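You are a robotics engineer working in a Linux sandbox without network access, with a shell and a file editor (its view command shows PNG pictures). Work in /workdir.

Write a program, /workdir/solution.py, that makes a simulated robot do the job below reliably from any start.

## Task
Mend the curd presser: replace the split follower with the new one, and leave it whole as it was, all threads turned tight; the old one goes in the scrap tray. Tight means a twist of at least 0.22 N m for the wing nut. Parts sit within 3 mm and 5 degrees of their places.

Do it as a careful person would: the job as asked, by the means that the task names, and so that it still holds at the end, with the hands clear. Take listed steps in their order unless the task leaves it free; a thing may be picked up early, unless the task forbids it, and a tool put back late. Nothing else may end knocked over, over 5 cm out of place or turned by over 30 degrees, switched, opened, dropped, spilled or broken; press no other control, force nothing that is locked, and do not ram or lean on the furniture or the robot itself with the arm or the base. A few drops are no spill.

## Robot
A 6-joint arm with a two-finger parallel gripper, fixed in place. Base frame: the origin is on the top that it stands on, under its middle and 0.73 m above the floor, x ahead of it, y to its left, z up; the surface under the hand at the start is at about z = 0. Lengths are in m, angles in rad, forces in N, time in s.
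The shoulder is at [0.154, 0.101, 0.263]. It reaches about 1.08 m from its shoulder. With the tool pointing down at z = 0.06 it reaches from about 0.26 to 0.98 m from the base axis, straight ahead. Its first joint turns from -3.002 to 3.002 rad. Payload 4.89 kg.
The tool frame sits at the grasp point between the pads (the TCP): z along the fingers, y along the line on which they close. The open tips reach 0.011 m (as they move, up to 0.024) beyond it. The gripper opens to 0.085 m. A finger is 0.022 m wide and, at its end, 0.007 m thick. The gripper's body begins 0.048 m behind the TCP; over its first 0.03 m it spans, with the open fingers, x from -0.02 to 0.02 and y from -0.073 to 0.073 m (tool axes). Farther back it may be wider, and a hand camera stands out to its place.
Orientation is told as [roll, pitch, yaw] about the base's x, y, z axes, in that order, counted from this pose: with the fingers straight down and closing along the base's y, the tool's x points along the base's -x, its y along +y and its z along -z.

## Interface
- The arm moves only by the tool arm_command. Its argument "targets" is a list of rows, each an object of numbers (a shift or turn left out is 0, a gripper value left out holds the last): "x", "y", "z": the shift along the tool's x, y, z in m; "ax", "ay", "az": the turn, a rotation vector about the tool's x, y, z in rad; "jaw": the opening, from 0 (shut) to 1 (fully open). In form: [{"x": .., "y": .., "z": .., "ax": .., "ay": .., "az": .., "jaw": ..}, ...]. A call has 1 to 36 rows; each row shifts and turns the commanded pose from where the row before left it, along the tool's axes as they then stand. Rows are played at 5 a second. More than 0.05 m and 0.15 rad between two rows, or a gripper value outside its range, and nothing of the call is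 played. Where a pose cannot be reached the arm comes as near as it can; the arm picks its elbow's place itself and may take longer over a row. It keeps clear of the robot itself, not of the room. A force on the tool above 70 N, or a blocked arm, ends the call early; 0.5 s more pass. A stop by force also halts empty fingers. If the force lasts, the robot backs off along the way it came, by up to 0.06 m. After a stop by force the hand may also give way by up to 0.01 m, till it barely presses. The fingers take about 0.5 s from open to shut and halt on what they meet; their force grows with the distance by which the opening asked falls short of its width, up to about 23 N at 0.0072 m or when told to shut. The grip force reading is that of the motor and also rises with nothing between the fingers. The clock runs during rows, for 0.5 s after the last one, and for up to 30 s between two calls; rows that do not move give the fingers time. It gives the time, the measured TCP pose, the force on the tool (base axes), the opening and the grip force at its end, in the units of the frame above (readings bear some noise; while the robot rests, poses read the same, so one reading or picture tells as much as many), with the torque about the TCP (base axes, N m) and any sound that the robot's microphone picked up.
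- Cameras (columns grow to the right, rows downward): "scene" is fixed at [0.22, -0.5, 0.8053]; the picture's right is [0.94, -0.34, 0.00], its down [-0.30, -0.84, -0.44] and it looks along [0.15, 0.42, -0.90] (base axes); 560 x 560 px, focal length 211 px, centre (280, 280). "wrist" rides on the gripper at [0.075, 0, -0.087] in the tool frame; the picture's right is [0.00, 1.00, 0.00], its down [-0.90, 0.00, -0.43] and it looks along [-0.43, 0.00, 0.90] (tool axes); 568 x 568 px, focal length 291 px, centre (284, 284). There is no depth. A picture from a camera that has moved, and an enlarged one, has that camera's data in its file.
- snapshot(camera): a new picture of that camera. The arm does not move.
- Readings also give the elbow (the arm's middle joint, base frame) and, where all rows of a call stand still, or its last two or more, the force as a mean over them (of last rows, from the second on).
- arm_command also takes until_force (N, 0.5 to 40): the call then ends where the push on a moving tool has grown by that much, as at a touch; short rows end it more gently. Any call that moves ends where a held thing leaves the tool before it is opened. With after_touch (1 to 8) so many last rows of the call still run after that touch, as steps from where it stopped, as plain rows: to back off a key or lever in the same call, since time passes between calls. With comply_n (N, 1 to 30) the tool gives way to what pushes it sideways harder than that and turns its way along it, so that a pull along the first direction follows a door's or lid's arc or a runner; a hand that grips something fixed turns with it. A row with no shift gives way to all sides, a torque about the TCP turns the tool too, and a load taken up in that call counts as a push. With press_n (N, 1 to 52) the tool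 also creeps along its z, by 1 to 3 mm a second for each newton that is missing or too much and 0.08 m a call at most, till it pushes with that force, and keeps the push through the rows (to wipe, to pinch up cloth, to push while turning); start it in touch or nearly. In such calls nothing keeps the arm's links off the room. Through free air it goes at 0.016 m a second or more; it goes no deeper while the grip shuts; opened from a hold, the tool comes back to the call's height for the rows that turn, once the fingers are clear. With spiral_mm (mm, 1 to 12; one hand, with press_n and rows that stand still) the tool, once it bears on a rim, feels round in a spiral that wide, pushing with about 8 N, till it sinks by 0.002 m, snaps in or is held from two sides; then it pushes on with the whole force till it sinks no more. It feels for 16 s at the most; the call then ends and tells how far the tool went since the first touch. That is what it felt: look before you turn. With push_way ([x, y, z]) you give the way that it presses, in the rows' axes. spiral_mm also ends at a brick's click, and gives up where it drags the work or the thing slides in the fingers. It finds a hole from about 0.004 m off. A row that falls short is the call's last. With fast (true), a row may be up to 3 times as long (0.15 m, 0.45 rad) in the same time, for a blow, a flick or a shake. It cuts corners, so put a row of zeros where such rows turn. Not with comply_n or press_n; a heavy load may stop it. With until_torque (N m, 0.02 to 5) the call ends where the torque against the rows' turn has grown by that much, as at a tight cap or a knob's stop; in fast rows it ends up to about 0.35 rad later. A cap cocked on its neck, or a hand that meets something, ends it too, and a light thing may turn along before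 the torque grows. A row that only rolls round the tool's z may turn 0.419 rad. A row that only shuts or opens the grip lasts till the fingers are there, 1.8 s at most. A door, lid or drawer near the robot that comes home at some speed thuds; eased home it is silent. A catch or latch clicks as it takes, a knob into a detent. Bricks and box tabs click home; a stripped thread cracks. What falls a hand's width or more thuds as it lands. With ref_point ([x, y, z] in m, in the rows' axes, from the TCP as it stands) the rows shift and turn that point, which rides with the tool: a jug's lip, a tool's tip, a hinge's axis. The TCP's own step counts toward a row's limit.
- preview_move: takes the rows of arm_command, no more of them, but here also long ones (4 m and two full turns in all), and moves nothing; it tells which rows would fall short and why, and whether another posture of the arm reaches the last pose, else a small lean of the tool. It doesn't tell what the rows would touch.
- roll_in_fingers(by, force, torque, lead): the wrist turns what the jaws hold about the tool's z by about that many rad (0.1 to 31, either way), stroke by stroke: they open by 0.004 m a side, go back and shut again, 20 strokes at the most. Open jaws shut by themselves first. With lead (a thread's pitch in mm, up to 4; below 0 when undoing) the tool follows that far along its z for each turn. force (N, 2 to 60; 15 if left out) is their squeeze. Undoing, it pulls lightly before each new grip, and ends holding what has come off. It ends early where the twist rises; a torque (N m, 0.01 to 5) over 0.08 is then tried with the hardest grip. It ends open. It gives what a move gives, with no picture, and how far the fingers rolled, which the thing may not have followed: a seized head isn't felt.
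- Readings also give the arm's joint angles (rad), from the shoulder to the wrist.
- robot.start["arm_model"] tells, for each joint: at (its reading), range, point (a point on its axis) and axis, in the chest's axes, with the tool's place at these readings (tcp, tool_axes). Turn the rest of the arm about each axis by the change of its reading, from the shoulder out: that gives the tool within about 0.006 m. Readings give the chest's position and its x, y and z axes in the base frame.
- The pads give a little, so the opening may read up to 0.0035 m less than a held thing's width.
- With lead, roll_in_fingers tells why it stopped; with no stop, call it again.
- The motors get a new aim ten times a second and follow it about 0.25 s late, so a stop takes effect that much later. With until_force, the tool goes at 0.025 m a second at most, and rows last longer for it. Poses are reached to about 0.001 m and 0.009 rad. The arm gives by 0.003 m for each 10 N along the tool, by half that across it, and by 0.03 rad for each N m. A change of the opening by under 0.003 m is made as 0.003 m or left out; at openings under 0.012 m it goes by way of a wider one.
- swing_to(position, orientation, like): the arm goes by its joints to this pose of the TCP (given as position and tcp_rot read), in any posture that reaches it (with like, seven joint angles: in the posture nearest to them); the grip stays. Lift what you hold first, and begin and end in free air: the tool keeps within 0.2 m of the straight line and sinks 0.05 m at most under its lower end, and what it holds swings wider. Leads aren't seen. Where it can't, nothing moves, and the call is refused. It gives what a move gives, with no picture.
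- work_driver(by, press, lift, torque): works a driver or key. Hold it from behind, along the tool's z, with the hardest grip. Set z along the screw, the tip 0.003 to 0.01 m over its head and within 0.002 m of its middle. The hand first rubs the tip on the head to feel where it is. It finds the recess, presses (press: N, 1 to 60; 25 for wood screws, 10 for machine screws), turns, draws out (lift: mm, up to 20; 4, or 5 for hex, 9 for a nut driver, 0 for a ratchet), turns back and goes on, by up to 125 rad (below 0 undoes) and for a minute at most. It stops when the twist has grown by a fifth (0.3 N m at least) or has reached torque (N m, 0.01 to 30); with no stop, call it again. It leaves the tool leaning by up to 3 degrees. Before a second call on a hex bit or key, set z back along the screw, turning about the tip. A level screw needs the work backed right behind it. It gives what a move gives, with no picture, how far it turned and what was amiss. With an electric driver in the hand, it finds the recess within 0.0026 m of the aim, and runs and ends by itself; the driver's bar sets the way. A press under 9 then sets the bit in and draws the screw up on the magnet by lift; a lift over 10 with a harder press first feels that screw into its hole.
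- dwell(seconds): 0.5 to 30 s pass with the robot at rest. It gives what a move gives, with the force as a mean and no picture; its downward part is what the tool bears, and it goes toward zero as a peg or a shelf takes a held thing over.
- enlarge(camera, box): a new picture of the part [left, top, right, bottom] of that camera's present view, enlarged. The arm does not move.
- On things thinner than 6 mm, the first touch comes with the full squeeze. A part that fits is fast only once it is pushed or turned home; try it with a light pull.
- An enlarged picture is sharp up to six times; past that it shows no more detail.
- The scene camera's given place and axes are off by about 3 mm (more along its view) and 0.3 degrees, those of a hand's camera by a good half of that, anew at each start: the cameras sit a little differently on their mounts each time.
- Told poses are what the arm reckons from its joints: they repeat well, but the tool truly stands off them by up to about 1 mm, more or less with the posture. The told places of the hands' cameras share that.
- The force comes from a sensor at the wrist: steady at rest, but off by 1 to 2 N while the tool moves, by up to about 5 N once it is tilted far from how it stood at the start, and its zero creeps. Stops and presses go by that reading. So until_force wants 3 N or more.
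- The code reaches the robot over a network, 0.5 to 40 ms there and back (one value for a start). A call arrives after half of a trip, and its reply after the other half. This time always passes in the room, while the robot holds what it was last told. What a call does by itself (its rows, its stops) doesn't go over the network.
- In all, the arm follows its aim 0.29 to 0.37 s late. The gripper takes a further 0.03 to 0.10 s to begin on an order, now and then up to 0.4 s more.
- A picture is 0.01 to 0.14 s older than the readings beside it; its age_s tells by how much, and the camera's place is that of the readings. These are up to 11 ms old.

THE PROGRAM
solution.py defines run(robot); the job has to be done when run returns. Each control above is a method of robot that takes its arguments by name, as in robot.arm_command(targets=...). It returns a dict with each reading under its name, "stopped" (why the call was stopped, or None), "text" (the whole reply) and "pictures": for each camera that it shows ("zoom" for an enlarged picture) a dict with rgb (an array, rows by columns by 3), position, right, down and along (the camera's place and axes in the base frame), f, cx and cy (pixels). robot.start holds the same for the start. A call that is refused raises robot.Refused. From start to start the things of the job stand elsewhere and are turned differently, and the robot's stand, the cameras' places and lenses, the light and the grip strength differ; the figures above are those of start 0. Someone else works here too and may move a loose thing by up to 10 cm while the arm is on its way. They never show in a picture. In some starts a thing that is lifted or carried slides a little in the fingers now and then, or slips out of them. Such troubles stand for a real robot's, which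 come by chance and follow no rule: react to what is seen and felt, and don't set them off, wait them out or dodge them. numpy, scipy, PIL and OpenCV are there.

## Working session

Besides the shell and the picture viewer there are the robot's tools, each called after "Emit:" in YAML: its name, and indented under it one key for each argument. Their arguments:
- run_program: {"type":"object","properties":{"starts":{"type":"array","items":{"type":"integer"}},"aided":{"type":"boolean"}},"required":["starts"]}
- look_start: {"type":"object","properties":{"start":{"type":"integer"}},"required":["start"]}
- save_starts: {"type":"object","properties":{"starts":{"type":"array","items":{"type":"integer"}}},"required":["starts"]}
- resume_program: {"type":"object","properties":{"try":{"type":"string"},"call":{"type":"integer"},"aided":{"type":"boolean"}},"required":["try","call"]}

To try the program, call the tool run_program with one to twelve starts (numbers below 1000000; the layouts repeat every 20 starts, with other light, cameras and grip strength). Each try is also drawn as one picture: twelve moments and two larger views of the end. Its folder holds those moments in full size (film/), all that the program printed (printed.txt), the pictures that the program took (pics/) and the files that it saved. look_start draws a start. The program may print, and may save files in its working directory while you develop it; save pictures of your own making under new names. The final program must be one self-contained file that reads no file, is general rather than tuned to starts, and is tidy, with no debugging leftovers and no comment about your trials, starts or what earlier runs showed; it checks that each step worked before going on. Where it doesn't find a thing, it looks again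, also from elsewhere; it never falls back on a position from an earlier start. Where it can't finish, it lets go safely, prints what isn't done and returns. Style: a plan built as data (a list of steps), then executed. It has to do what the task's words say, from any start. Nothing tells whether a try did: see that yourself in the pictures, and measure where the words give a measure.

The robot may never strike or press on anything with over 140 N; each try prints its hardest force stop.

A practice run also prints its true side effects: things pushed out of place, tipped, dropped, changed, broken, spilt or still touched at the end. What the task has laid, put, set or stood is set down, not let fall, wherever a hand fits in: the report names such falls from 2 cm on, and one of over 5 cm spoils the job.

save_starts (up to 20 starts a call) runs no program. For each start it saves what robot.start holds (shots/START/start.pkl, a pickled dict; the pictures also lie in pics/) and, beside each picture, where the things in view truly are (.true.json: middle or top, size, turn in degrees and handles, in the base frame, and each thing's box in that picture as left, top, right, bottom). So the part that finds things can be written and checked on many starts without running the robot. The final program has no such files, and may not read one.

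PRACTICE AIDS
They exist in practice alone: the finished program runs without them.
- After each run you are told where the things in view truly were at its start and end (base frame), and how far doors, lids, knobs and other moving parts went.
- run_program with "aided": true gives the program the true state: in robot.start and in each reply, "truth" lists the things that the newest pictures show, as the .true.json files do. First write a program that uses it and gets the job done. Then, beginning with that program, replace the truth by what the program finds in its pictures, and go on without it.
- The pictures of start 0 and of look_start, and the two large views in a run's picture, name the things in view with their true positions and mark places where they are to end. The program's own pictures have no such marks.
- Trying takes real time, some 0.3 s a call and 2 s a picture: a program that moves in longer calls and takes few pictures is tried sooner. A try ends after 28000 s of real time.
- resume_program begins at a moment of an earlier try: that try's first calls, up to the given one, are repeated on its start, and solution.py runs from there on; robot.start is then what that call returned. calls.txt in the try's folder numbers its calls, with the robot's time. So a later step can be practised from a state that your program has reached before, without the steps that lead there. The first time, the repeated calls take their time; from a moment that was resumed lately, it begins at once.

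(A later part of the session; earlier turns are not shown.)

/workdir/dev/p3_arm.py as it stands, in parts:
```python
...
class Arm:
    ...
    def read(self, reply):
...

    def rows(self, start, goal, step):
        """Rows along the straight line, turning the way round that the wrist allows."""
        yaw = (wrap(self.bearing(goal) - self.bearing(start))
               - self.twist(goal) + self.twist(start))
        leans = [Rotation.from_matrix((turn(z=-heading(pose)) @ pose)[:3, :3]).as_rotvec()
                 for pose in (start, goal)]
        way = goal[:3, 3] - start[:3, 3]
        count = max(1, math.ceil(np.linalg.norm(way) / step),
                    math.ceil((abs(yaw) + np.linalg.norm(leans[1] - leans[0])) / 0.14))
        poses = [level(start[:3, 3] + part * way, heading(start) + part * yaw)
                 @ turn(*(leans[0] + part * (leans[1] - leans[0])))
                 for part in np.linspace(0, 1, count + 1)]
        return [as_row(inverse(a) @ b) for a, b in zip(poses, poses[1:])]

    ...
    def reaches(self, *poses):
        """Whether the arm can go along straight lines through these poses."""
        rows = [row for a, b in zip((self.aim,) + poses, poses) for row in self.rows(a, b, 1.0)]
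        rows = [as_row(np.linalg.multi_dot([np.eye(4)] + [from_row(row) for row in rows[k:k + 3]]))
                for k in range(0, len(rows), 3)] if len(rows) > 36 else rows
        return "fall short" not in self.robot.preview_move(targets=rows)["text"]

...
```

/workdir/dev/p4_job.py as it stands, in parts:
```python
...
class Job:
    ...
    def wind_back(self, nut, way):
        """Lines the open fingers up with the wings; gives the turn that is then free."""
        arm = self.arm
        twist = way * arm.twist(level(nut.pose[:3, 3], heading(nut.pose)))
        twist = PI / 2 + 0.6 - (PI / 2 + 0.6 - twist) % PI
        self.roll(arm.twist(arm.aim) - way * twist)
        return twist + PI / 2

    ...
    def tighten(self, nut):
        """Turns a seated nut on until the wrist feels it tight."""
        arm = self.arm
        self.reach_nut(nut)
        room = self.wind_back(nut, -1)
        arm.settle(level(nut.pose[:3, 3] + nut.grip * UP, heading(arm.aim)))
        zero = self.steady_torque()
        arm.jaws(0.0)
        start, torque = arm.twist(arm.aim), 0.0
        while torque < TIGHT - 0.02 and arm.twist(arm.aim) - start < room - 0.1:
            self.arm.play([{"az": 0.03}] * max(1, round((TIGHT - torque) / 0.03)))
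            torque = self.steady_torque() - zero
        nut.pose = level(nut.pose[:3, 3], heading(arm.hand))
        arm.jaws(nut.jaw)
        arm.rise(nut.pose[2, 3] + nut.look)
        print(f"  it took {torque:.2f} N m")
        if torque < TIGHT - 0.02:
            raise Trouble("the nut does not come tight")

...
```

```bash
        """Sets down what the fingers hold, opens them and lifts the hand clear."""
        arm, part = self.arm, self.load
        try:
            if arm.loaded:
                arm.rise(TRAVEL)
                arm.travel(at_height(self.free_place(part), 0.03) @ inverse(part.hold))
        except (Trouble, Slipped):
            pass
        try:
            if arm.loaded:
                arm.feel(at_height(arm.aim, part.grip - 0.01), 4, 2 * MM)
            arm.jaws(1.0)
            arm.rise(LOOKOUT)
        except (Trouble, Slipped):
            arm.jaws(1.0)


PLAN = [
    ("find the presser, the tray and the new follower", Job.survey),
    ("unscrew the near nut", Job.unscrew, "near nut"),
    ("lay the near nut aside", Job.lay_aside, "near nut"),
    ("unscrew the far nut", Job.unscrew, "far nut"),
    ("lay the far nut aside", Job.lay_aside, "far nut"),
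    ("lay the cross bar aside", Job.lay_aside, "cross bar"),
    ("put the split follower in the scrap tray", Job.scrap, "split follower"),
    ("put the new follower in the mould", Job.install, "new follower"),
    ("put the cross bar on the studs", Job.install, "cross bar"),
    ("put the far nut on its stud", Job.install, "far nut"),
    ("screw the far nut down", Job.run_down, "far nut"),
    ("put the near nut on its stud", Job.install, "near nut"),
    ("screw the near nut down", Job.run_down, "near nut"),
    ("tighten the far nut", Job.tighten, "far nut"),
    ("tighten the near nut", Job.tighten, "near nut"),
    ("check the presser", Job.inspect),
    ("lift the hand clear", Job.withdraw),
]


def run(robot):
    job = Job(robot)
    for number, (words, step, *names) in enumerate(PLAN):
        try:
            step(job, *(job.parts[name] for name in names))
        except (Trouble, robot.Refused) as trouble:
            job.give_up()
            print(f"Could not {words}: {trouble}.")
            print("Not done: " + "; ".join(entry[0] for entry in PLAN[number:]) + ".")
            return
        print(f"Done: {words}.")
E
cat > p9_dev.py <<'E'


# ======================================================================== DEV ONLY
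import pickle as _pickle, time as _time, traceback as _tb, builtins as _bi, os as _os, sys as _sys
_LOG = open('log.txt', 'a')
_state = {'n': 0, 'truth': None, 'job': None, 'fit': 0, 't': 0}
def _log(*a):
    _LOG.write(' '.join(str(x) for x in a) + '\n'); _LOG.flush()
def print(*a):
    _log('##', *a)
    if not str(a[0]).startswith('Done'): _bi.print(f"[{_state['t']:.0f}s]", *a)
def _p(T):
    e = Rotation.from_matrix(T[:3, :3]).as_euler('ZYX', degrees=True)
    return f"({T[0,3]*1e3:.1f} {T[1,3]*1e3:.1f} {T[2,3]*1e3:.1f} y{e[0]:.1f} p{e[1]:.1f} r{e[2]:.1f})"
def _who():
    names = [f.name for f in _tb.extract_stack() if not f.name.startswith('_') and f.name not in ('run', '<module>', 'play', 'call', '<lambda>', '<genexpr>')]
    return '.'.join(names[-3:])
class _Robot:
    def __init__(s, r): s._r = r; s.start = r.start; s.Refused = r.Refused
    def __getattr__(s, name):
        f = getattr(s._r, name)
        def call(**kw):
            try: rep = f(**kw)
            except s._r.Refused as e:
                _log('REFUSED', name, e); raise
            _state['n'] += 1
            if rep.get('truth'): _state['truth'] = rep['truth']
            if 'position' in rep and name != 'snapshot':
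                _state['t'] = rep['t']
                p = np.array(rep['position']) * 1e3; r = np.array(rep['tcp_rot']) * 1e3
                known = ('t:', 'position', 'tcp_rot', 'ft_force', 'torque:', 'finger_gap', 'grasp_force', 'joint angles', 'elbow', 'joints allow', 'chest', 'mean force', 'stopped in', 'stops so far')
                ex = ' | '.join(l for l in rep['text'].split('\n') if l and not l.startswith(known))
                o = {k: v for k, v in kw.items() if k.startswith('until')}
                _log(f"{_state['n']} t{rep['t']:.1f} {_who()} n{len(kw.get('targets', []))}{o or ''} p {p[0]:.1f} {p[1]:.1f} {p[2]:.1f} r {r[0]:.0f} {r[1]:.0f} {r[2]:.0f} j7 {rep['joint angles'][-1]:.2f} F{rep['ft_force']} Tz{rep['torque'][2]} g{rep['finger_gap']*1e3:.1f}", (rep['stopped'] or '')[:90], ex[:200])
            else:
                _log(_state['n'], name, _who(), rep['text'][:150].replace('\n', ' ') if name == 'preview_move' else '')
            return rep
        return call
_NAMES = {id(NUT): 'nut', id(BAR): 'bar', id(FOLLOWER): 'follower', id(TRAY): 'tray', id(PRESSER): 'presser', id(MOULD): 'mould'}
_best_fit = best_fit
def best_fit(view, shape, guesses, spread, reaches, axes=np.eye(4), **kw):
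    guesses = list(guesses)
    out = _best_fit(view, shape, guesses, spread, reaches, axes, **kw)
    grade, pose = out
    _state['fit'] += 1; nm = _NAMES.get(id(shape), '?')
    if pose is None:
        _log(f"   FIT{_state['fit']} {nm} {_who()} none of {len(guesses)}")
    else:
        tr = ''
        if _state['truth']:
            c = apply(pose, (shape.corners().min(0) + shape.corners().max(0)) / 2)
            L = [t for t in _state['truth'] if 'centre' in t and nm in t['name']]
            if L:
                t = min(L, key=lambda t: np.linalg.norm(c - t['centre'])); tr = f"TRUE {[round(x*1e3) for x in t['centre'][:2]]} z{t['foot_top_z'][0]*1e3:.0f} y{t['yaw']} t{t['tilt']}"
        rel = 'inhand' + _p(inverse(axes) @ pose) if not np.allclose(axes, np.eye(4)) else ''
        _log(f"   FIT{_state['fit']} {nm} {_who()} s{grade:.2f} of{len(guesses)} {_p(pose)} {rel} {tr}")
    _os.makedirs('fits', exist_ok=True)
    _pickle.dump(dict(n=_state['n'], focal=view.focal, centre=view.centre, camera=view.camera, solids=view.screen.solids, shape=nm, guesses=guesses, spread=spread, reaches=reaches, axes=axes, pose=pose, grade=grade, truth=_state['truth'], who=_who(),
                      png=cv2.imencode('.png', view.rgb.astype('u1')[..., ::-1])[1]), open(f"fits/{_state['fit']:03d}.pkl", 'wb'))
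    return out
_calibrate = calibrate
def calibrate(views, presser):
    pose, c = _calibrate(views, presser)
    _log('   CAL', _p(pose), 'corr', _p(c), [round(support(v, PRESSER, pose), 2) for v in views])
    return pose, c
_run = run
def run(robot):
    try:
        _run(_Robot(robot))
    except Exception:
        _log(_tb.format_exc()); raise
    _bi.print('end at', _state['t'], 'calls', _state['n'])
E
cat > build.sh <<'E'
#!/bin/bash
# build.sh [extra parts...]
cd /workdir/dev; cat p1_vision.py p2_seek.py p3_arm.py p4_job.py "$@" > ../solution.py; python3 -c "import ast;ast.parse(open('/workdir/solution.py').read())"; python3 -m pyflakes ../solution.py 2>/dev/null; wc -l ../solution.py
E
chmod +x build.sh; ./build.sh p9_dev.py; cd /tmp && python3 -c "
import sys,time; sys.path.insert(0,'/workdir'); t=time.time(); import solution; print(time.time()-t)"; rm -f /tmp/log.txt
```

```text
1266 ../solution.py
0.40576624870300293
```

```bash
cd /workdir/dev; python3 - <<'E'
s=open('p3_arm.py').read()
s=s.replace("def rows(self, start, goal, step):","def rows(self, start, goal, step, angle=0.14):")
s=s.replace("np.linalg.norm(leans[1] - leans[0])) / 0.14))","np.linalg.norm(leans[1] - leans[0])) / angle))")
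old=s[s.index("        rows = [row for a, b in zip((self.aim,)"):s.index('        return "fall short"')]
s=s.replace(old,"""        legs = zip((self.aim,) + poses, poses)
        rows = [row for start, goal in legs for row in self.rows(start, goal, 1.0, 1.0)]
""")
open('p3_arm.py','w').write(s)
s=open('p4_job.py').read()
s=s.replace("        room = self.wind_back(nut, -1)\n","        self.wind_back(nut, -1)\n").replace("- start < room - 0.1:","- start < 1.4:")
open('p4_job.py','w').write(s)
E
./build.sh p9_dev.py
```

```text
1265 ../solution.py
```

Emit:
run_program:
  starts: [5,2]
  aided: true

```text
start 5: the program ran to its end; ended at 704 s after 546 calls; force stops 0; side effects: none; picture: runs/011_start5/film.png
truly, at the start (base frame, m): curd mould middle [0.3, -0.52, 0.062], turned -90.0 degrees; new follower middle [0.217, -0.822, 0.033], turned -50.0 degrees; cross bar middle [0.3, -0.52, 0.147], turned -90.0 degrees; wing nut middle [0.3, -0.435, 0.166], turned -90.0 degrees; wing nut middle [0.3, -0.605, 0.166], turned -90.0 degrees; split follower middle [0.3, -0.52, 0.105], turned -90.0 degrees; scrap top [0.405, -0.25, 0.004], turned -90.0 degrees; scrap tray middle [0.405, -0.25, 0.015], turned -90.0 degrees
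truly, at the end (base frame, m): curd mould middle [0.3, -0.52, 0.062], turned -90.0 degrees; new follower middle [0.3, -0.52, 0.105], turned -51.0 degrees; cross bar middle [0.299, -0.52, 0.147], turned -89.0 degrees; wing nut middle [0.129, -0.52, 0.011], turned 90.0 degrees; wing nut middle [0.3, -0.605, 0.165], turned -134.0 degrees; split follower middle [0.407, -0.252, 0.037], turned -90.0 degrees; scrap top [0.405, -0.25, 0.004], turned -90.0 degrees; leaflet middle [0.547, -0.81, 0.133], turned -73.0 degrees
[704s] Could not screw the far nut down: the nut does not run down its thread.
[704s] Not done: screw the far nut down; put the near nut on its stud; screw the near nut down; tighten the far nut; tighten the near nut; check the presser; lift the hand clear.
end at 704.1 calls 546

start 2: the program ran to its end; ended at 190 s after 122 calls; force stops 0; side effects: none; picture: runs/011_start2/film.png
truly, at the start (base frame, m): curd mould middle [0.2, -0.57, 0.062], turned -90.0 degrees; new follower middle [0.178, -0.83, 0.033], turned 125.0 degrees; cross bar middle [0.2, -0.57, 0.147], turned -90.0 degrees; wing nut middle [0.2, -0.485, 0.166], turned -90.0 degrees; wing nut middle [0.2, -0.655, 0.166], turned -90.0 degrees; split follower middle [0.2, -0.57, 0.105], turned -90.0 degrees; scrap top [0.305, -0.3, 0.004], turned -90.0 degrees; scrap tray middle [0.305, -0.3, 0.015], turned -90.0 degrees
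truly, at the end (base frame, m): curd mould middle [0.2, -0.57, 0.062], turned -90.0 degrees; new follower middle [0.178, -0.83, 0.033], turned 125.0 degrees; cross bar middle [0.2, -0.57, 0.147], turned -90.0 degrees; wing nut middle [0.2, -0.485, 0.174], turned -79.0 degrees; wing nut middle [0.2, -0.655, 0.166], turned -90.0 degrees; split follower middle [0.2, -0.57, 0.105], turned -90.0 degrees; scrap top [0.305, -0.3, 0.004], turned -90.0 degrees; scrap tray middle [0.305, -0.3, 0.015], turned -90.0 degrees
[190s] Could not unscrew the near nut: the nut does not rise on its thread.
[190s] Not done: unscrew the near nut; lay the near nut aside; unscrew the far nut; lay the far nut aside; lay the cross bar aside; put the split follower in the scrap tray; put the new follower in the mould; put the cross bar on the studs; put the far nut on its stud; screw the far nut down; put the near nut on its stud; screw the near nut down; tighten the far nut; tighten the near nut; check the presser; lift the hand clear.
end at 190.2 calls 122
```

```bash
cd /workdir; ls runs/011_start5 | head; grep -E "FIT|CAL|##" runs/011_start5/log.txt | cut -c1-220
```

```text
calls.txt
film
film.png
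fits
log.txt
pics
printed.txt
solution.py
   FIT1 presser measure_presser.sight.best_fit s0.86 of3 (300.1 -518.7 0.0 y90.0 p0.0 r0.0)  
   CAL (299.4 -519.7 0.0 y90.0 p0.0 r0.0) corr (-0.7 0.7 0.4 y0.1 p-0.0 r-0.0) [0.88, 0.9, 0.86, 0.87]
   FIT2 tray survey.sight.best_fit s0.32 of2 (420.6 -311.0 0.0 y121.0 p0.0 r0.0)  TRUE [405, -250] z0 y-90.0 t0
   FIT3 tray survey.sight.best_fit s0.43 of6 (397.9 -251.7 0.0 y108.8 p0.0 r0.0)  TRUE [405, -250] z0 y-90.0 t0
   FIT4 tray survey.sight.best_fit none of 0
   FIT5 tray survey.sight.best_fit s0.55 of6 (414.4 -258.6 0.0 y89.9 p0.0 r0.0)  TRUE [405, -250] z0 y-90.0 t0
   FIT6 follower survey.sight.best_fit s0.97 of6 (216.6 -820.5 0.0 y0.0 p0.0 r0.0)  TRUE [217, -822] z0 y-50.0 t0
## Done: find the presser, the tray and the new follower.
   FIT7 nut view_nut.view_at.best_fit s0.97 of11 (299.3 -434.8 156.0 y-90.1 p0.0 r0.0)  TRUE [300, -435] z156 y-90.0 t0
   FIT8 nut view_nut.view_at.best_fit s0.95 of11 (300.0 -435.0 156.2 y-24.9 p0.0 r0.0)  TRUE [300, -435] z156 y-25.0 t0
   FIT9 nut view_nut.view_at.best_fit s0.97 of11 (299.6 -435.1 163.2 y-91.5 p0.0 r0.0)  TRUE [300, -435] z163 y88.0 t0
## Done: unscrew the near nut.
   FIT10 nut approach.view_at.best_fit s0.98 of1 (299.5 -435.4 163.2 y-91.8 p0.0 r0.0)  TRUE [300, -435] z163 y88.0 t0
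   FIT11 nut lower.check_hold.best_fit s0.96 of5 (128.9 -519.1 19.5 y-85.7 p-0.3 r-0.6) inhand(-0.1 -0.1 -25.8 y4.7 p-0.1 r-0.4) TRUE [130, -519] z20 y94.0 t0
   FIT12 nut carry.view_at.best_fit s0.92 of1 (129.0 -519.8 0.0 y-90.0 p0.0 r0.0)  TRUE [129, -520] z0 y90.0 t0
## Done: lay the near nut aside.
   FIT13 nut view_nut.view_at.best_fit s0.96 of11 (299.3 -604.8 156.0 y-90.2 p0.0 r0.0)  TRUE [300, -605] z156 y-90.0 t0
   FIT14 nut view_nut.view_at.best_fit s0.94 of11 (299.7 -604.7 155.7 y-24.2 p0.0 r0.0)  TRUE [300, -605] z156 y-24.0 t0
   FIT15 nut view_nut.view_at.best_fit s0.99 of11 (299.0 -605.0 163.2 y-119.5 p0.0 r0.0)  TRUE [300, -605] z163 y-119.0 t0
## Done: unscrew the far nut.
   FIT16 nut approach.view_at.best_fit s0.96 of1 (299.1 -605.0 163.2 y-119.6 p0.0 r0.0)  TRUE [300, -605] z163 y-119.0 t0
   FIT17 nut lower.check_hold.best_fit s0.96 of5 (127.8 -409.5 20.5 y-79.8 p0.4 r-0.5) inhand(-0.2 -0.1 -25.2 y9.9 p0.3 r-0.4) TRUE [128, -410] z20 y-80.0 t0
   FIT18 nut carry.view_at.best_fit s0.93 of1 (130.5 -410.3 0.0 y-89.4 p0.0 r0.0)  TRUE [131, -411] z0 y-89.0 t0
## Done: lay the far nut aside.
   FIT19 bar approach.view_at.best_fit s0.90 of1 (299.3 -520.1 138.0 y-90.1 p0.0 r0.0)  TRUE [300, -520] z138 y-90.0 t0
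   FIT20 bar lower.check_hold.best_fit s0.88 of5 (19.3 -558.7 19.1 y-90.2 p0.1 r0.1) inhand(-0.4 -0.1 -25.9 y-0.1 p0.2 r0.0) TRUE [19, -559] z19 y-90.0 t0
   FIT21 bar carry.view_at.best_fit s0.87 of1 (19.4 -558.6 0.0 y-90.2 p0.0 r0.0)  TRUE [20, -559] z0 y-90.0 t0
## Done: lay the cross bar aside.
   FIT22 tray find.sight.best_fit s0.55 of5 (414.8 -249.7 0.0 y90.0 p0.0 r0.0)  TRUE [405, -250] z0 y-90.0 t0
   FIT23 tray find.sight.best_fit s0.74 of6 (406.4 -249.7 0.0 y90.0 p0.0 r0.0)  TRUE [405, -250] z0 y-90.0 t0
   FIT24 follower approach.view_at.best_fit s0.67 of1 (299.3 -520.1 72.0 y-90.0 p0.0 r0.0)  TRUE [300, -520] z72 y-90.0 t0
   FIT25 tray tray_floor.sight.best_fit s0.51 of6 (401.3 -249.3 0.0 y89.8 p0.0 r0.0)  TRUE [405, -250] z0 y-90.0 t0
   FIT26 tray tray_floor.sight.best_fit s0.73 of6 (405.7 -252.1 0.0 y89.9 p0.0 r0.0)  TRUE [405, -250] z0 y-90.0 t0
   FIT27 follower lower.check_hold.best_fit s0.80 of5 (405.3 -252.2 43.1 y-90.1 p-0.1 r-0.1) inhand(-0.1 -0.0 -63.9 y-0.0 p-0.2 r0.1) TRUE [406, -252] z43 y-90.0 t0
   FIT28 follower carry.view_at.best_fit s0.81 of1 (406.4 -252.4 4.0 y89.9 p0.0 r0.0)  TRUE [407, -252] z4 y-90.0 t0
## Done: put the split follower in the scrap tray.
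   FIT29 mould install.mould.best_fit s0.90 of1 (299.5 -519.9 0.0 y-90.0 p0.0 r0.0)  TRUE [300, -520] z24 y-90.0 t0
   FIT30 follower find.sight.best_fit s0.89 of3 (216.5 -821.0 0.0 y0.0 p0.0 r0.0)  TRUE [217, -822] z0 y-50.0 t0
   FIT31 follower approach.view_at.best_fit s0.84 of1 (216.5 -821.0 0.0 y0.0 p0.0 r0.0)  TRUE [217, -822] z0 y-50.0 t0
   FIT32 follower lower.check_hold.best_fit s0.77 of5 (300.5 -520.4 115.2 y-90.4 p-1.0 r0.1) inhand(0.7 -0.2 -63.5 y0.0 p-1.2 r-0.2) TRUE [301, -520] z114 y-51.0 t0
   FIT33 follower carry.view_at.best_fit s0.73 of1 (299.6 -520.0 72.0 y-90.0 p0.0 r0.0)  TRUE [300, -520] z72 y-51.0 t0
## Done: put the new follower in the mould.
   FIT34 bar find.sight.best_fit s0.94 of2 (19.5 -558.4 0.0 y89.7 p0.0 r0.0)  TRUE [20, -559] z0 y-90.0 t0
   FIT35 bar approach.view_at.best_fit s0.94 of1 (19.5 -558.7 0.0 y89.8 p0.0 r0.0)  TRUE [20, -559] z0 y-90.0 t0
   FIT36 bar find.sight.best_fit none of 0
   FIT37 bar find.sight.best_fit s0.96 of5 (66.3 -646.8 0.0 y89.7 p0.0 r0.0)  TRUE [66, -648] z0 y-90.0 t0
   FIT38 bar approach.view_at.best_fit s0.90 of1 (65.9 -647.2 0.0 y89.6 p0.0 r0.0)  TRUE [66, -648] z0 y-90.0 t0
   FIT39 bar lower.check_hold.best_fit s0.92 of5 (299.0 -520.4 189.5 y-89.7 p0.3 r0.4) inhand(0.3 0.1 -25.4 y0.0 p0.2 r0.3) TRUE [299, -520] z190 y-90.0 t0
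   FIT40 bar carry.view_at.best_fit s0.91 of1 (298.9 -519.3 138.0 y-89.8 p0.0 r0.0)  TRUE [299, -520] z138 y-90.0 t0
## Done: put the cross bar on the studs.
   FIT41 nut find.sight.best_fit s0.74 of1 (130.4 -409.7 0.0 y90.5 p0.0 r0.0)  TRUE [131, -411] z0 y-89.0 t0
   FIT42 nut approach.view_at.best_fit s0.95 of1 (130.3 -410.2 0.0 y90.4 p0.0 r0.0)  TRUE [131, -411] z0 y-89.0 t0
   FIT43 nut lower.check_hold.best_fit s1.00 of5 (298.4 -605.2 190.0 y-90.0 p0.2 r0.0) inhand(0.2 -0.1 -25.0 y-0.1 p-0.0 r-0.1) TRUE [299, -605] z190 y-90.0 t0
   FIT44 nut carry.view_at.best_fit s0.97 of1 (299.2 -605.0 163.5 y-91.5 p0.0 r0.0)  TRUE [300, -605] z163 y-91.0 t0
## Done: put the far nut on its stud.
   FIT45 nut view_nut.view_at.best_fit s0.98 of11 (299.2 -605.1 163.3 y-91.6 p0.0 r0.0)  TRUE [300, -605] z163 y-91.0 t0
   FIT46 nut view_nut.view_at.best_fit s0.95 of11 (299.6 -605.1 154.9 y-2.1 p0.0 r0.0)  TRUE [300, -605] z155 y-2.0 t0
   FIT47 nut view_nut.view_at.best_fit s0.94 of11 (299.5 -605.1 155.0 y-42.2 p0.0 r0.0)  TRUE [300, -605] z155 y-42.0 t0
   FIT48 nut view_nut.view_at.best_fit s0.94 of11 (299.3 -605.2 154.6 y-103.6 p0.0 r0.0)  TRUE [300, -605] z155 y-103.0 t0
   FIT49 nut view_nut.view_at.best_fit s0.94 of11 (299.3 -605.1 155.0 y-48.8 p0.0 r0.0)  TRUE [300, -605] z155 y-49.0 t0
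   FIT50 nut view_nut.view_at.best_fit s0.96 of11 (299.3 -605.0 154.7 y-133.9 p0.0 r0.0)  TRUE [300, -605] z155 y-134.0 t0
## Could not screw the far nut down: the nut does not run down its thread.
## Not done: screw the far nut down; put the near nut on its stud; screw the near nut down; tighten the far nut; tighten the near nut; check the presser; lift the hand clear.
```

```bash
cd /workdir; grep -E "FIT|CAL|##" runs/011_start2/log.txt | cut -c1-220; sed -n 1,70p runs/011_start2/log.txt | cut -c1-200
```

```text
   FIT1 presser measure_presser.sight.best_fit s0.65 of2 (202.9 -569.6 0.0 y89.7 p0.0 r0.0)  
   CAL (200.1 -569.7 0.0 y90.1 p0.0 r0.0) corr (-1.0 -0.7 -2.2 y-0.1 p-0.2 r-0.3) [0.7, 0.7, 0.7, 0.74]
   FIT2 tray survey.sight.best_fit s0.26 of2 (301.8 -362.0 0.0 y138.5 p0.0 r0.0)  TRUE [305, -300] z0 y-90.0 t0
   FIT3 tray survey.sight.best_fit s0.52 of6 (305.4 -274.5 0.0 y90.2 p0.0 r0.0)  TRUE [305, -300] z0 y-90.0 t0
   FIT4 tray survey.sight.best_fit none of 0
   FIT5 tray survey.sight.best_fit s0.52 of6 (314.0 -308.0 0.0 y90.7 p0.0 r0.0)  TRUE [305, -300] z0 y-90.0 t0
   FIT6 tray survey.sight.best_fit s0.35 of6 (295.7 -328.9 -0.0 y42.0 p0.0 r0.0)  TRUE [305, -300] z0 y-90.0 t0
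   FIT7 tray survey.sight.best_fit s0.60 of6 (316.6 -307.7 0.0 y101.0 p0.0 r0.0)  TRUE [305, -300] z0 y-90.0 t0
   FIT8 follower survey.sight.best_fit s0.84 of6 (177.1 -831.2 0.0 y0.0 p0.0 r0.0)  TRUE [178, -830] z0 y125.0 t0
## Done: find the presser, the tray and the new follower.
   FIT9 nut view_nut.view_at.best_fit s0.87 of11 (200.1 -484.8 156.0 y-90.1 p0.0 r0.0)  TRUE [200, -485] z156 y-90.0 t0
   FIT10 nut view_nut.view_at.best_fit s0.94 of11 (200.0 -484.9 155.7 y-25.5 p0.0 r0.0)  TRUE [200, -485] z156 y-26.0 t0
   FIT11 nut view_nut.view_at.best_fit s0.91 of11 (200.2 -485.1 162.8 y-112.7 p0.0 r0.0)  TRUE [200, -485] z163 y-113.0 t0
   FIT12 nut view_nut.view_at.best_fit s0.85 of11 (200.3 -485.1 162.8 y-97.2 p0.0 r0.0)  TRUE [200, -485] z163 y-97.0 t0
## Could not unscrew the near nut: the nut does not rise on its thread.
## Not done: unscrew the near nut; lay the near nut aside; unscrew the far nut; lay the far nut aside; lay the cross bar aside; put the split follower in the scrap tray; put the new follower in the mould; put the cross b
1 t0.8 survey.jaws n1 p 450.5 -297.9 382.0 r 0 0 0 j7 -0.93 F[0.0, -0.2, 0.0] Tz0.0 g85.2  
2 preview_move measure_presser.travel.reaches every row is in reach
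3 t5.2 measure_presser.travel.move n12 p 201.5 -566.8 360.0 r 2 -1 -1573 j7 0.01 F[0.1, -0.9, -0.4] Tz-0.02 g85.2  
4 t6.2 measure_presser.look.pause n0 p 201.7 -566.6 360.0 r 0 -3 -1571 j7 0.01 F[0.3, -0.7, -0.2] Tz-0.03 g85.2  
5 snapshot measure_presser.look.picture 
   FIT1 presser measure_presser.sight.best_fit s0.65 of2 (202.9 -569.6 0.0 y89.7 p0.0 r0.0)  
6 t10.5 measure_presser.travel.move n17 p 203.2 -569.7 260.4 r -2 0 2370 j7 2.36 F[0.2, -0.7, 0.9] Tz0.02 g85.2  
7 t11.5 measure_presser.look.pause n0 p 203.2 -569.7 260.5 r -2 0 2374 j7 2.35 F[0.3, -0.7, 0.7] Tz0.01 g85.2  
8 snapshot measure_presser.look.picture 
9 t14.5 measure_presser.travel.move n12 p 203.2 -569.7 260.3 r 0 2 -2341 j7 0.79 F[0.5, -0.8, 0.0] Tz0.01 g85.2  
10 t15.5 measure_presser.look.pause n0 p 203.2 -569.7 260.3 r 0 2 -2342 j7 0.79 F[0.6, -0.7, -0.1] Tz0.02 g85.2  
11 snapshot measure_presser.look.picture 
12 t18.6 measure_presser.travel.move n12 p 203.2 -569.7 260.0 r 4 2 -768 j7 -0.79 F[0.0, -0.5, -0.1] Tz0.01 g85.2  
13 t19.6 measure_presser.look.pause n0 p 203.2 -569.7 260.0 r 4 2 -768 j7 -0.79 F[0.1, -0.6, 0.1] Tz-0.01 g85.2  
14 snapshot measure_presser.look.picture 
15 t22.6 measure_presser.travel.move n12 p 203.1 -569.9 259.6 r 5 0 801 j7 -2.35 F[0.4, -0.9, 0.2] Tz0.0 g85.2  
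16 t23.6 measure_presser.look.pause n0 p 203.1 -569.9 259.6 r 5 0 799 j7 -2.35 F[0.3, -1.0, 0.2] Tz0.01 g85.2  
17 snapshot measure_presser.look.picture 
   CAL (200.1 -569.7 0.0 y90.1 p0.0 r0.0) corr (-1.0 -0.7 -2.2 y-0.1 p-0.2 r-0.3) [0.7, 0.7, 0.7, 0.74]
18 snapshot survey.scene 
   FIT2 tray survey.sight.best_fit s0.26 of2 (301.8 -362.0 0.0 y138.5 p0.0 r0.0)  TRUE [305, -300] z0 y-90.0 t0
   FIT3 tray survey.sight.best_fit s0.52 of6 (305.4 -274.5 0.0 y90.2 p0.0 r0.0)  TRUE [305, -300] z0 y-90.0 t0
   FIT4 tray survey.sight.best_fit none of 0
   FIT5 tray survey.sight.best_fit s0.52 of6 (314.0 -308.0 0.0 y90.7 p0.0 r0.0)  TRUE [305, -300] z0 y-90.0 t0
   FIT6 tray survey.sight.best_fit s0.35 of6 (295.7 -328.9 -0.0 y42.0 p0.0 r0.0)  TRUE [305, -300] z0 y-90.0 t0
   FIT7 tray survey.sight.best_fit s0.60 of6 (316.6 -307.7 0.0 y101.0 p0.0 r0.0)  TRUE [305, -300] z0 y-90.0 t0
19 snapshot survey.scene 
   FIT8 follower survey.sight.best_fit s0.84 of6 (177.1 -831.2 0.0 y0.0 p0.0 r0.0)  TRUE [178, -830] z0 y125.0 t0
## Done: find the presser, the tray and the new follower.
20 t25.9 unscrew.reach_nut.jaws n1 p 203.1 -569.9 259.6 r 5 0 799 j7 -2.35 F[0.5, -0.9, 0.3] Tz0.01 g51.2  
21 preview_move reach_nut.travel.reaches every row is in reach
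22 t29.9 reach_nut.travel.move n17 p 199.7 -484.8 260.3 r 0 -3 -1573 j7 0.01 F[0.1, -0.7, -0.6] Tz-0.01 g51.2  
23 t30.7 reach_nut.travel.move n1 p 200.3 -484.6 226.4 r 0 -3 -1571 j7 0.01 F[0.4, -1.4, 0.2] Tz0.0 g51.2  
24 t31.7 view_at.look.pause n0 p 200.3 -484.5 226.5 r 0 -3 -1571 j7 0.01 F[0.3, -1.4, 0.0] Tz-0.01 g51.2  
25 enlarge view_at.look.picture 
   FIT9 nut view_nut.view_at.best_fit s0.87 of11 (200.1 -484.8 156.0 y-90.1 p0.0 r0.0)  TRUE [200, -485] z156 y-90.0 t0
26 t32.6 reach_nut.settle.move n1 p 200.4 -484.7 207.2 r 0 -3 -1571 j7 0.01 F[-0.3, -0.5, -0.3] Tz0.0 g51.2  
27 t34.6 unscrew.reach_nut.feel n7{'until_force': 6} p 200.4 -484.4 182.3 r 0 -3 -1571 j7 0.01 F[0.1, -1.1, 0.0] Tz-0.01 g51.2  
28 t35.4 reach_nut.settle.move n1 p 200.4 -484.3 182.4 r 0 -3 -1571 j7 0.01 F[0.2, -1.3, 0.1] Tz0.0 g51.2  
29 t36.3 reach_nut.settle.move n1 p 199.9 -485.3 181.4 r 0 -3 -1571 j7 0.01 F[0.1, -0.8, -0.6] Tz-0.01 g51.2  
30 t37.1 reach_nut.settle.move n1 p 200.2 -484.5 182.1 r 5 5 -1571 j7 0.01 F[-0.1, -1.0, -0.2] Tz-0.04 g51.2  
31 t37.9 spin.wind_back.roll n1 p 200.3 -484.5 182.2 r 5 5 -1571 j7 0.01 F[-0.1, -1.0, -0.2] Tz-0.03 g51.2  
32 t39.1 unscrew.spin n2 p 200.1 -484.5 182.4 r -1 9 -1576 j7 0.02 F[-0.7, -0.9, 0.4] Tz-0.01 g18.0  
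33 t40.5 unscrew.spin.roll n4 p 199.8 -485.0 182.5 r 5 5 -6 j7 -1.55 F[-2.5, 0.8, 0.5] Tz-0.05 g16.8  
34 t41.6 unscrew.spin.jaws n1 p 199.8 -485.0 182.4 r 5 5 -4 j7 -1.55 F[0.1, -0.4, -0.4] Tz-0.02 g50.8  
35 t42.6 view_at.look.pause n0 p 199.8 -485.0 182.5 r 5 5 -6 j7 -1.55 F[0.1, -0.4, -0.3] Tz-0.02 g50.8  
36 enlarge view_at.look.picture 
   FIT10 nut view_nut.view_at.best_fit s0.94 of11 (200.0 -484.9 155.7 y-25.5 p0.0 r0.0)  TRUE [200, -485] z156 y-26.0 t0
37 t45.1 spin.wind_back.roll n9 p 200.0 -484.9 182.2 r -5 0 2690 j7 2.03 F[-0.4, -0.8, 0.4] Tz0.0 g50.8  
38 t46.5 unscrew.spin n2 p 200.0 -484.9 182.3 r -5 0 2690 j7 2.03 F[-0.6, -1.7, 1.0] Tz0.0 g18.0  
39 t49.0 unscrew.spin.roll n9 p 200.2 -484.9 183.1 r 5 2 9 j7 -1.57 F[0.1, -1.2, 0.0] Tz-0.03 g18.0  
40 t50.4 unscrew.spin.jaws n1 p 200.2 -484.9 183.0 r 5 2 11 j7 -1.57 F[0.1, -0.7, -0.1] Tz0.0 g50.8  
41 t52.6 spin.wind_back.roll n8 p 200.1 -484.8 182.8 r -9 -4 3140 j7 1.59 F[0.1, -1.2, 0.7] Tz0.0 g50.8  
42 t53.8 unscrew.spin n2 p 200.2 -484.9 182.9 r -7 -4 -3136 j7 1.58 F[0.3, -1.1, 0.8] Tz-0.02 g18.0  
43 t56.1 unscrew.spin.roll n8 p 200.0 -484.9 183.5 r 5 0 10 j7 -1.57 F[0.0, -1.9, 0.5] Tz-0.06 g18.0  
44 t57.4 unscrew.spin.jaws n1 p 200.0 -484.9 183.5 r 5 0 12 j7 -1.57 F[0.2, -1.0, 0.1] Tz-0.02 g50.8  
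45 t59.6 spin.wind_back.roll n8 p 200.1 -484.8 183.2 r -5 -1 -3135 j7 1.58 F[0.0, -1.4, 0.1] Tz-0.01 g50.8  
46 t60.8 unscrew.spin n2 p 200.0 -484.9 183.5 r -5 -1 -3135 j7 1.58 F[0.3, -1.8, 0.1] Tz0.0 g18.0  
47 t63.0 unscrew.spin.roll n8 p 200.4 -484.9 183.9 r 5 2 7 j7 -1.56 F[0.5, -0.9, 0.0] Tz-0.03 g18.0  
48 t64.0 unscrew.spin.jaws n1 p 200.4 -484.9 183.9 r 5 2 7 j7 -1.56 F[0.2, -1.6, -0.1] Tz0.01 g50.8  
49 t66.3 spin.wind_back.roll n8 p 200.4 -484.9 183.7 r -4 -4 3140 j7 1.59 F[-0.1, -0.8, 0.0] Tz-0.04 g50.8  
50 t67.7 unscrew.spin n2 p 200.4 -484.9 183.9 r -6 -2 -3138 j7 1.58 F[-0.4, -1.2, 0.3] Tz-0.04 g18.0  
51 t69.9 unscrew.spin.roll n8 p 200.3 -484.9 184.4 r 3 3 9 j7 -1.57 F[-0.3, -0.6, 0.7] Tz-0.05 g18.0  
52 t71.1 unscrew.spin.jaws n1 p 200.3 -484.9 184.4 r 3 3 9 j7 -1.56 F[-0.5, -0.7, 0.3] Tz-0.02 g50.8  
53 t73.3 spin.wind_back.roll n8 p 200.4 -484.9 184.2 r -9 4 -3135 j7 1.57 F[-0.6, -0.9, 0.0] Tz-0.02 g50.8  
54 t74.8 unscrew.spin n2 p 200.4 -485.0 184.4 r -9 5 -3135 j7 1.57 F[-0.7, -1.2, 0.4] Tz-0.01 g18.0  
55 t77.0 unscrew.spin.roll n8 p 199.9 -484.9 185.0 r 4 4 14 j7 -1.57 F[-0.3, -1.5, -0.6] Tz-0.05 g18.0  
56 t78.0 unscrew.spin.jaws n1 p 199.9 -484.9 184.9 r 4 4 14 j7 -1.57 F[-0.3, -1.0, -0.9] Tz-0.01 g50.8  
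57 t80.2 spin.wind_back.roll n8 p 200.0 -484.8 184.7 r -7 3 -3133 j7 1.57 F[-0.4, -0.5, 0.4] Tz-0.01 g50.8  
58 t82.5 unscrew.spin n2 p 200.1 -484.9 185.0 r -5 2 -3133 j7 1.57 F[-0.3, -0.8, -2.5] Tz-0.01 g18.0  
```

```bash
cd /workdir; awk '/put the far nut on its stud/{f=1} f' runs/011_start5/log.txt | grep -v -E "wind_back|spin.jaws" | cut -c1-230 | head -130
```

```text
## Done: put the far nut on its stud.
445 t561.5 run_down.reach_nut.jaws n1 p 299.2 -604.8 233.9 r 2 1 -1569 j7 0.17 F[0.3, -1.0, -0.5] Tz0.01 g50.8  
446 t562.3 reach_nut.travel.move n1 p 299.2 -604.8 233.9 r 2 2 -1595 j7 0.19 F[0.4, -0.1, -0.1] Tz-0.01 g50.8  
447 t563.4 view_at.look.pause n0 p 299.2 -604.8 233.9 r 2 2 -1595 j7 0.19 F[0.4, -0.3, -0.1] Tz0.0 g50.8  
448 enlarge view_at.look.picture 
   FIT45 nut view_nut.view_at.best_fit s0.98 of11 (299.2 -605.1 163.3 y-91.6 p0.0 r0.0)  TRUE [300, -605] z163 y-91.0 t0
449 t564.2 reach_nut.settle.move n1 p 299.2 -604.5 214.1 r 2 2 -1595 j7 0.19 F[0.1, -0.8, -0.4] Tz0.02 g50.8  
450 t565.0 reach_nut.settle.move n1 p 299.3 -605.4 214.2 r 2 2 -1604 j7 0.20 F[0.5, -0.8, 0.1] Tz0.02 g50.8  
451 t567.1 run_down.reach_nut.feel n7{'until_force': 6} p 299.3 -605.6 189.4 r 2 2 -1604 j7 0.20 F[0.5, -1.0, -0.3] Tz0.01 g50.8  
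452 t567.9 reach_nut.settle.move n1 p 299.3 -605.6 189.6 r 2 2 -1604 j7 0.20 F[0.7, -1.0, -0.6] Tz0.02 g50.8  
453 t568.7 reach_nut.settle.move n1 p 299.4 -604.4 190.0 r 2 -7 -1596 j7 0.19 F[0.6, -0.3, -0.2] Tz0.02 g50.8  
454 t569.5 reach_nut.settle.move n1 p 299.4 -605.5 188.6 r 2 2 -1595 j7 0.19 F[0.5, -1.0, -0.2] Tz0.02 g50.8  
455 t570.3 reach_nut.settle.move n1 p 298.3 -605.4 188.7 r -7 2 -1604 j7 0.20 F[0.5, -1.2, -0.2] Tz0.03 g50.8  
456 t571.1 spin.settle.move n1 p 298.5 -605.4 188.6 r -7 2 -1604 j7 0.20 F[0.2, -1.1, 0.0] Tz0.02 g50.8  
457 t571.9 spin.settle.move n1 p 299.5 -604.7 189.9 r 2 2 -1595 j7 0.19 F[-0.2, -0.9, -0.4] Tz0.02 g50.8  
458 t572.7 spin.settle.move n1 p 299.3 -605.7 189.9 r 2 2 -1595 j7 0.19 F[-0.1, -1.0, -0.2] Tz0.02 g50.8  
459 t573.5 spin.settle.move n1 p 299.2 -604.6 188.5 r 2 -7 -1604 j7 0.20 F[0.5, -0.4, -0.4] Tz0.03 g50.8  
460 t574.7 run_down.spin n2 p 299.2 -604.6 188.6 r 2 -7 -1604 j7 0.20 F[-0.2, -0.5, 0.1] Tz0.02 g18.0  
461 t576.5 run_down.spin.roll n4{'until_torque': 0.12} p 299.5 -604.9 188.3 r 3 -5 -2972 j7 1.57 F[0.6, -1.4, -0.1] Tz0.03 g18.0  
464 t581.0 run_down.spin n2 p 299.1 -604.9 188.2 r -5 0 167 j7 -1.57 F[0.6, -1.8, 0.1] Tz0.01 g18.0  
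465 t583.6 run_down.spin.roll n8{'until_torque': 0.12} p 299.6 -604.8 187.6 r 0 -2 -2969 j7 1.57 F[0.6, -1.1, -0.1] Tz0.04 g18.0  
468 t588.5 run_down.spin n2 p 299.7 -604.8 187.7 r -3 2 171 j7 -1.57 F[0.3, -0.3, 1.6] Tz0.02 g18.0  
469 t590.8 run_down.spin.roll n8{'until_torque': 0.12} p 299.4 -604.9 187.1 r 0 -2 -2974 j7 1.57 F[0.7, -0.7, -0.2] Tz0.04 g18.0  
472 t595.4 run_down.spin n2 p 299.1 -604.8 186.9 r -3 3 164 j7 -1.56 F[0.4, -1.9, 0.5] Tz0.02 g18.0  
473 t597.8 run_down.spin.roll n8{'until_torque': 0.12} p 299.4 -604.8 186.2 r 2 -4 -2976 j7 1.57 F[0.9, -1.5, 0.2] Tz0.05 g18.0  
476 t602.2 run_down.spin n2 p 298.9 -604.7 186.2 r -5 -2 166 j7 -1.57 F[0.5, -1.5, -0.1] Tz0.0 g18.0  
477 t605.0 run_down.spin.roll n8{'until_torque': 0.12} p 299.7 -604.6 185.5 r 3 -2 -2981 j7 1.58 F[4.3, -2.0, -0.7] Tz0.06 g18.0  
480 t609.9 run_down.spin n2 p 299.1 -605.0 186.3 r -5 -2 159 j7 -1.56 F[0.6, 0.0, 2.8] Tz0.02 g18.0  
481 t612.5 run_down.spin.roll n8{'until_torque': 0.12} p 299.6 -604.8 185.5 r 2 0 -2977 j7 1.58 F[2.8, -2.4, -0.4] Tz0.06 g18.0  
484 t617.0 run_down.spin n2 p 299.0 -604.8 185.1 r -5 3 161 j7 -1.56 F[0.6, -1.1, 0.1] Tz0.04 g18.0  
485 t619.6 run_down.spin.roll n8{'until_torque': 0.12} p 299.4 -604.8 184.5 r 4 -4 -2978 j7 1.58 F[3.4, -0.4, -0.2] Tz0.06 g18.0  
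488 t624.2 run_down.spin n2 p 299.0 -604.8 184.7 r -3 0 160 j7 -1.56 F[0.2, -1.1, 0.1] Tz0.02 g18.0  
489 t626.5 run_down.spin.roll n8{'until_torque': 0.12} p 299.5 -604.7 183.9 r 0 -2 -2976 j7 1.57 F[0.8, -1.2, 0.1] Tz0.04 g18.0  
492 t631.1 run_down.spin n2 p 299.0 -604.7 183.9 r -5 -2 162 j7 -1.57 F[0.2, -1.6, 0.3] Tz0.0 g18.0  
493 t634.1 run_down.spin.roll n8{'until_torque': 0.12} p 299.7 -604.8 183.5 r 4 -3 -2974 j7 1.57 F[3.5, -1.8, 0.4] Tz0.07 g18.0  
496 t638.5 run_down.spin n2 p 299.5 -604.9 183.7 r -4 -2 166 j7 -1.57 F[-0.2, -0.6, 1.2] Tz0.0 g18.0  
497 t641.9 run_down.spin.roll n8{'until_torque': 0.12} p 299.3 -604.9 183.1 r 4 -2 -2979 j7 1.58 F[-0.4, -0.1, -0.6] Tz0.05 g18.0  
500 t646.7 run_down.spin n2 p 299.0 -604.8 182.7 r -5 2 160 j7 -1.56 F[0.4, 0.1, -0.1] Tz0.02 g18.0  
501 t649.3 run_down.spin.roll n8{'until_torque': 0.12} p 299.6 -604.7 181.9 r 2 0 -2979 j7 1.58 F[3.3, -2.1, -0.4] Tz0.05 g17.6  
504 t653.9 run_down.spin n2 p 299.1 -605.0 182.4 r -2 -2 159 j7 -1.56 F[1.1, -1.7, 0.4] Tz0.01 g17.6  
505 t656.1 run_down.spin.roll n8{'until_torque': 0.12} p 299.7 -604.8 181.8 r 3 2 -2978 j7 1.58 F[3.1, -1.9, -0.5] Tz0.05 g17.6  
508 t660.7 run_down.spin n2 p 299.0 -604.6 181.9 r -1 0 160 j7 -1.56 F[-0.4, -1.5, 0.6] Tz0.02 g17.6  
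509 t663.3 run_down.spin.roll n8{'until_torque': 0.12} p 299.4 -604.8 181.2 r 0 -2 -2977 j7 1.58 F[0.3, -1.0, 0.5] Tz0.02 g16.8  
512 t667.7 run_down.spin n2 p 299.3 -604.8 181.5 r -2 2 162 j7 -1.56 F[-0.2, -0.2, 1.1] Tz0.02 g16.8  
513 t671.1 run_down.spin.roll n8{'until_torque': 0.12} p 299.3 -604.8 180.9 r 4 -2 -2974 j7 1.57 F[0.3, -0.2, -0.6] Tz-0.01 g16.8  
516 t676.5 run_down.spin n2 p 299.4 -604.9 182.2 r -3 -2 164 j7 -1.57 F[0.0, 0.1, 1.1] Tz0.01 g16.8  
517 t677.5 run_down.spin.roll n2{'until_torque': 0.12} p 299.4 -604.9 182.1 r -5 0 -422 j7 -0.98 F[0.0, -1.3, -0.5] Tz0.04 g16.8  
519 t679.6 view_at.look.pause n0 p 299.4 -604.9 182.1 r -5 0 -422 j7 -0.98 F[-0.2, -1.1, -0.9] Tz0.02 g50.8  
520 enlarge view_at.look.picture 
   FIT46 nut view_nut.view_at.best_fit s0.95 of11 (299.6 -605.1 154.9 y-2.1 p0.0 r0.0)  TRUE [300, -605] z155 y-2.0 t0
522 t681.7 run_down.spin n2 p 299.5 -604.9 182.1 r -3 0 -39 j7 -1.36 F[0.5, -0.9, 0.0] Tz0.02 g18.0  
523 t682.7 run_down.spin.roll n2{'until_torque': 0.12} p 299.6 -605.0 181.9 r -5 0 -738 j7 -0.66 F[0.7, -0.9, -0.2] Tz0.02 g18.0  
525 t684.7 view_at.look.pause n0 p 299.6 -605.0 181.9 r -5 0 -738 j7 -0.66 F[0.5, -0.6, -0.1] Tz0.02 g50.8  
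526 enlarge view_at.look.picture 
   FIT47 nut view_nut.view_at.best_fit s0.94 of11 (299.5 -605.1 155.0 y-42.2 p0.0 r0.0)  TRUE [300, -605] z155 y-42.0 t0
528 t686.8 run_down.spin n2 p 299.6 -605.0 182.1 r -5 0 -738 j7 -0.66 F[0.7, -0.8, 0.6] Tz0.02 g18.0  
529 t688.4 run_down.spin.roll n3{'until_torque': 0.12} p 299.4 -605.0 181.9 r -2 -5 -1812 j7 0.41 F[-0.1, -0.5, 0.1] Tz0.05 g18.0  
531 t690.6 view_at.look.pause n0 p 299.4 -605.1 181.8 r -2 -3 -1812 j7 0.41 F[0.1, -0.6, 0.0] Tz0.02 g50.8  
532 enlarge view_at.look.picture 
   FIT48 nut view_nut.view_at.best_fit s0.94 of11 (299.3 -605.2 154.6 y-103.6 p0.0 r0.0)  TRUE [300, -605] z155 y-103.0 t0
534 t692.7 run_down.spin n2 p 299.4 -605.1 182.0 r 0 -5 -1812 j7 0.41 F[0.0, -0.5, 0.1] Tz0.02 g18.0  
535 t693.9 run_down.spin.roll n3 p 299.5 -605.0 182.2 r -2 -3 -852 j7 -0.55 F[0.2, -0.7, -0.2] Tz0.02 g18.0  
537 t695.9 view_at.look.pause n0 p 299.4 -605.1 182.2 r -2 -3 -852 j7 -0.55 F[-0.3, -0.7, -0.6] Tz0.03 g50.8  
538 enlarge view_at.look.picture 
   FIT49 nut view_nut.view_at.best_fit s0.94 of11 (299.3 -605.1 155.0 y-48.8 p0.0 r0.0)  TRUE [300, -605] z155 y-49.0 t0
540 t698.0 run_down.spin n2 p 299.5 -605.0 182.4 r -2 -3 -852 j7 -0.55 F[-0.2, -0.3, 0.6] Tz0.01 g18.0  
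541 t699.4 run_down.spin.roll n4{'until_torque': 0.12} p 299.3 -605.1 182.1 r -2 -2 -2339 j7 0.94 F[-0.2, -0.8, 0.0] Tz0.03 g18.0  
543 t701.4 view_at.look.pause n0 p 299.3 -605.1 182.1 r 0 -2 -2339 j7 0.94 F[-0.3, -0.7, 0.0] Tz0.03 g50.8  
544 enlarge view_at.look.picture 
   FIT50 nut view_nut.view_at.best_fit s0.96 of11 (299.3 -605.0 154.7 y-133.9 p0.0 r0.0)  TRUE [300, -605] z155 y-134.0 t0
545 t702.5 give_up.jaws n1 p 299.3 -605.1 182.0 r -2 -2 -2339 j7 0.94 F[-0.2, -0.5, 0.1] Tz0.03 g85.2  
546 t704.1 give_up.rise.move n5 p 299.2 -603.5 359.6 r 2 -5 -2338 j7 0.94 F[0.2, -0.5, -0.8] Tz0.0 g85.2  
## Could not screw the far nut down: the nut does not run down its thread.
## Not done: screw the far nut down; put the near nut on its stud; screw the near nut down; tighten the far nut; tighten the near nut; check the presser; lift the hand clear.
```

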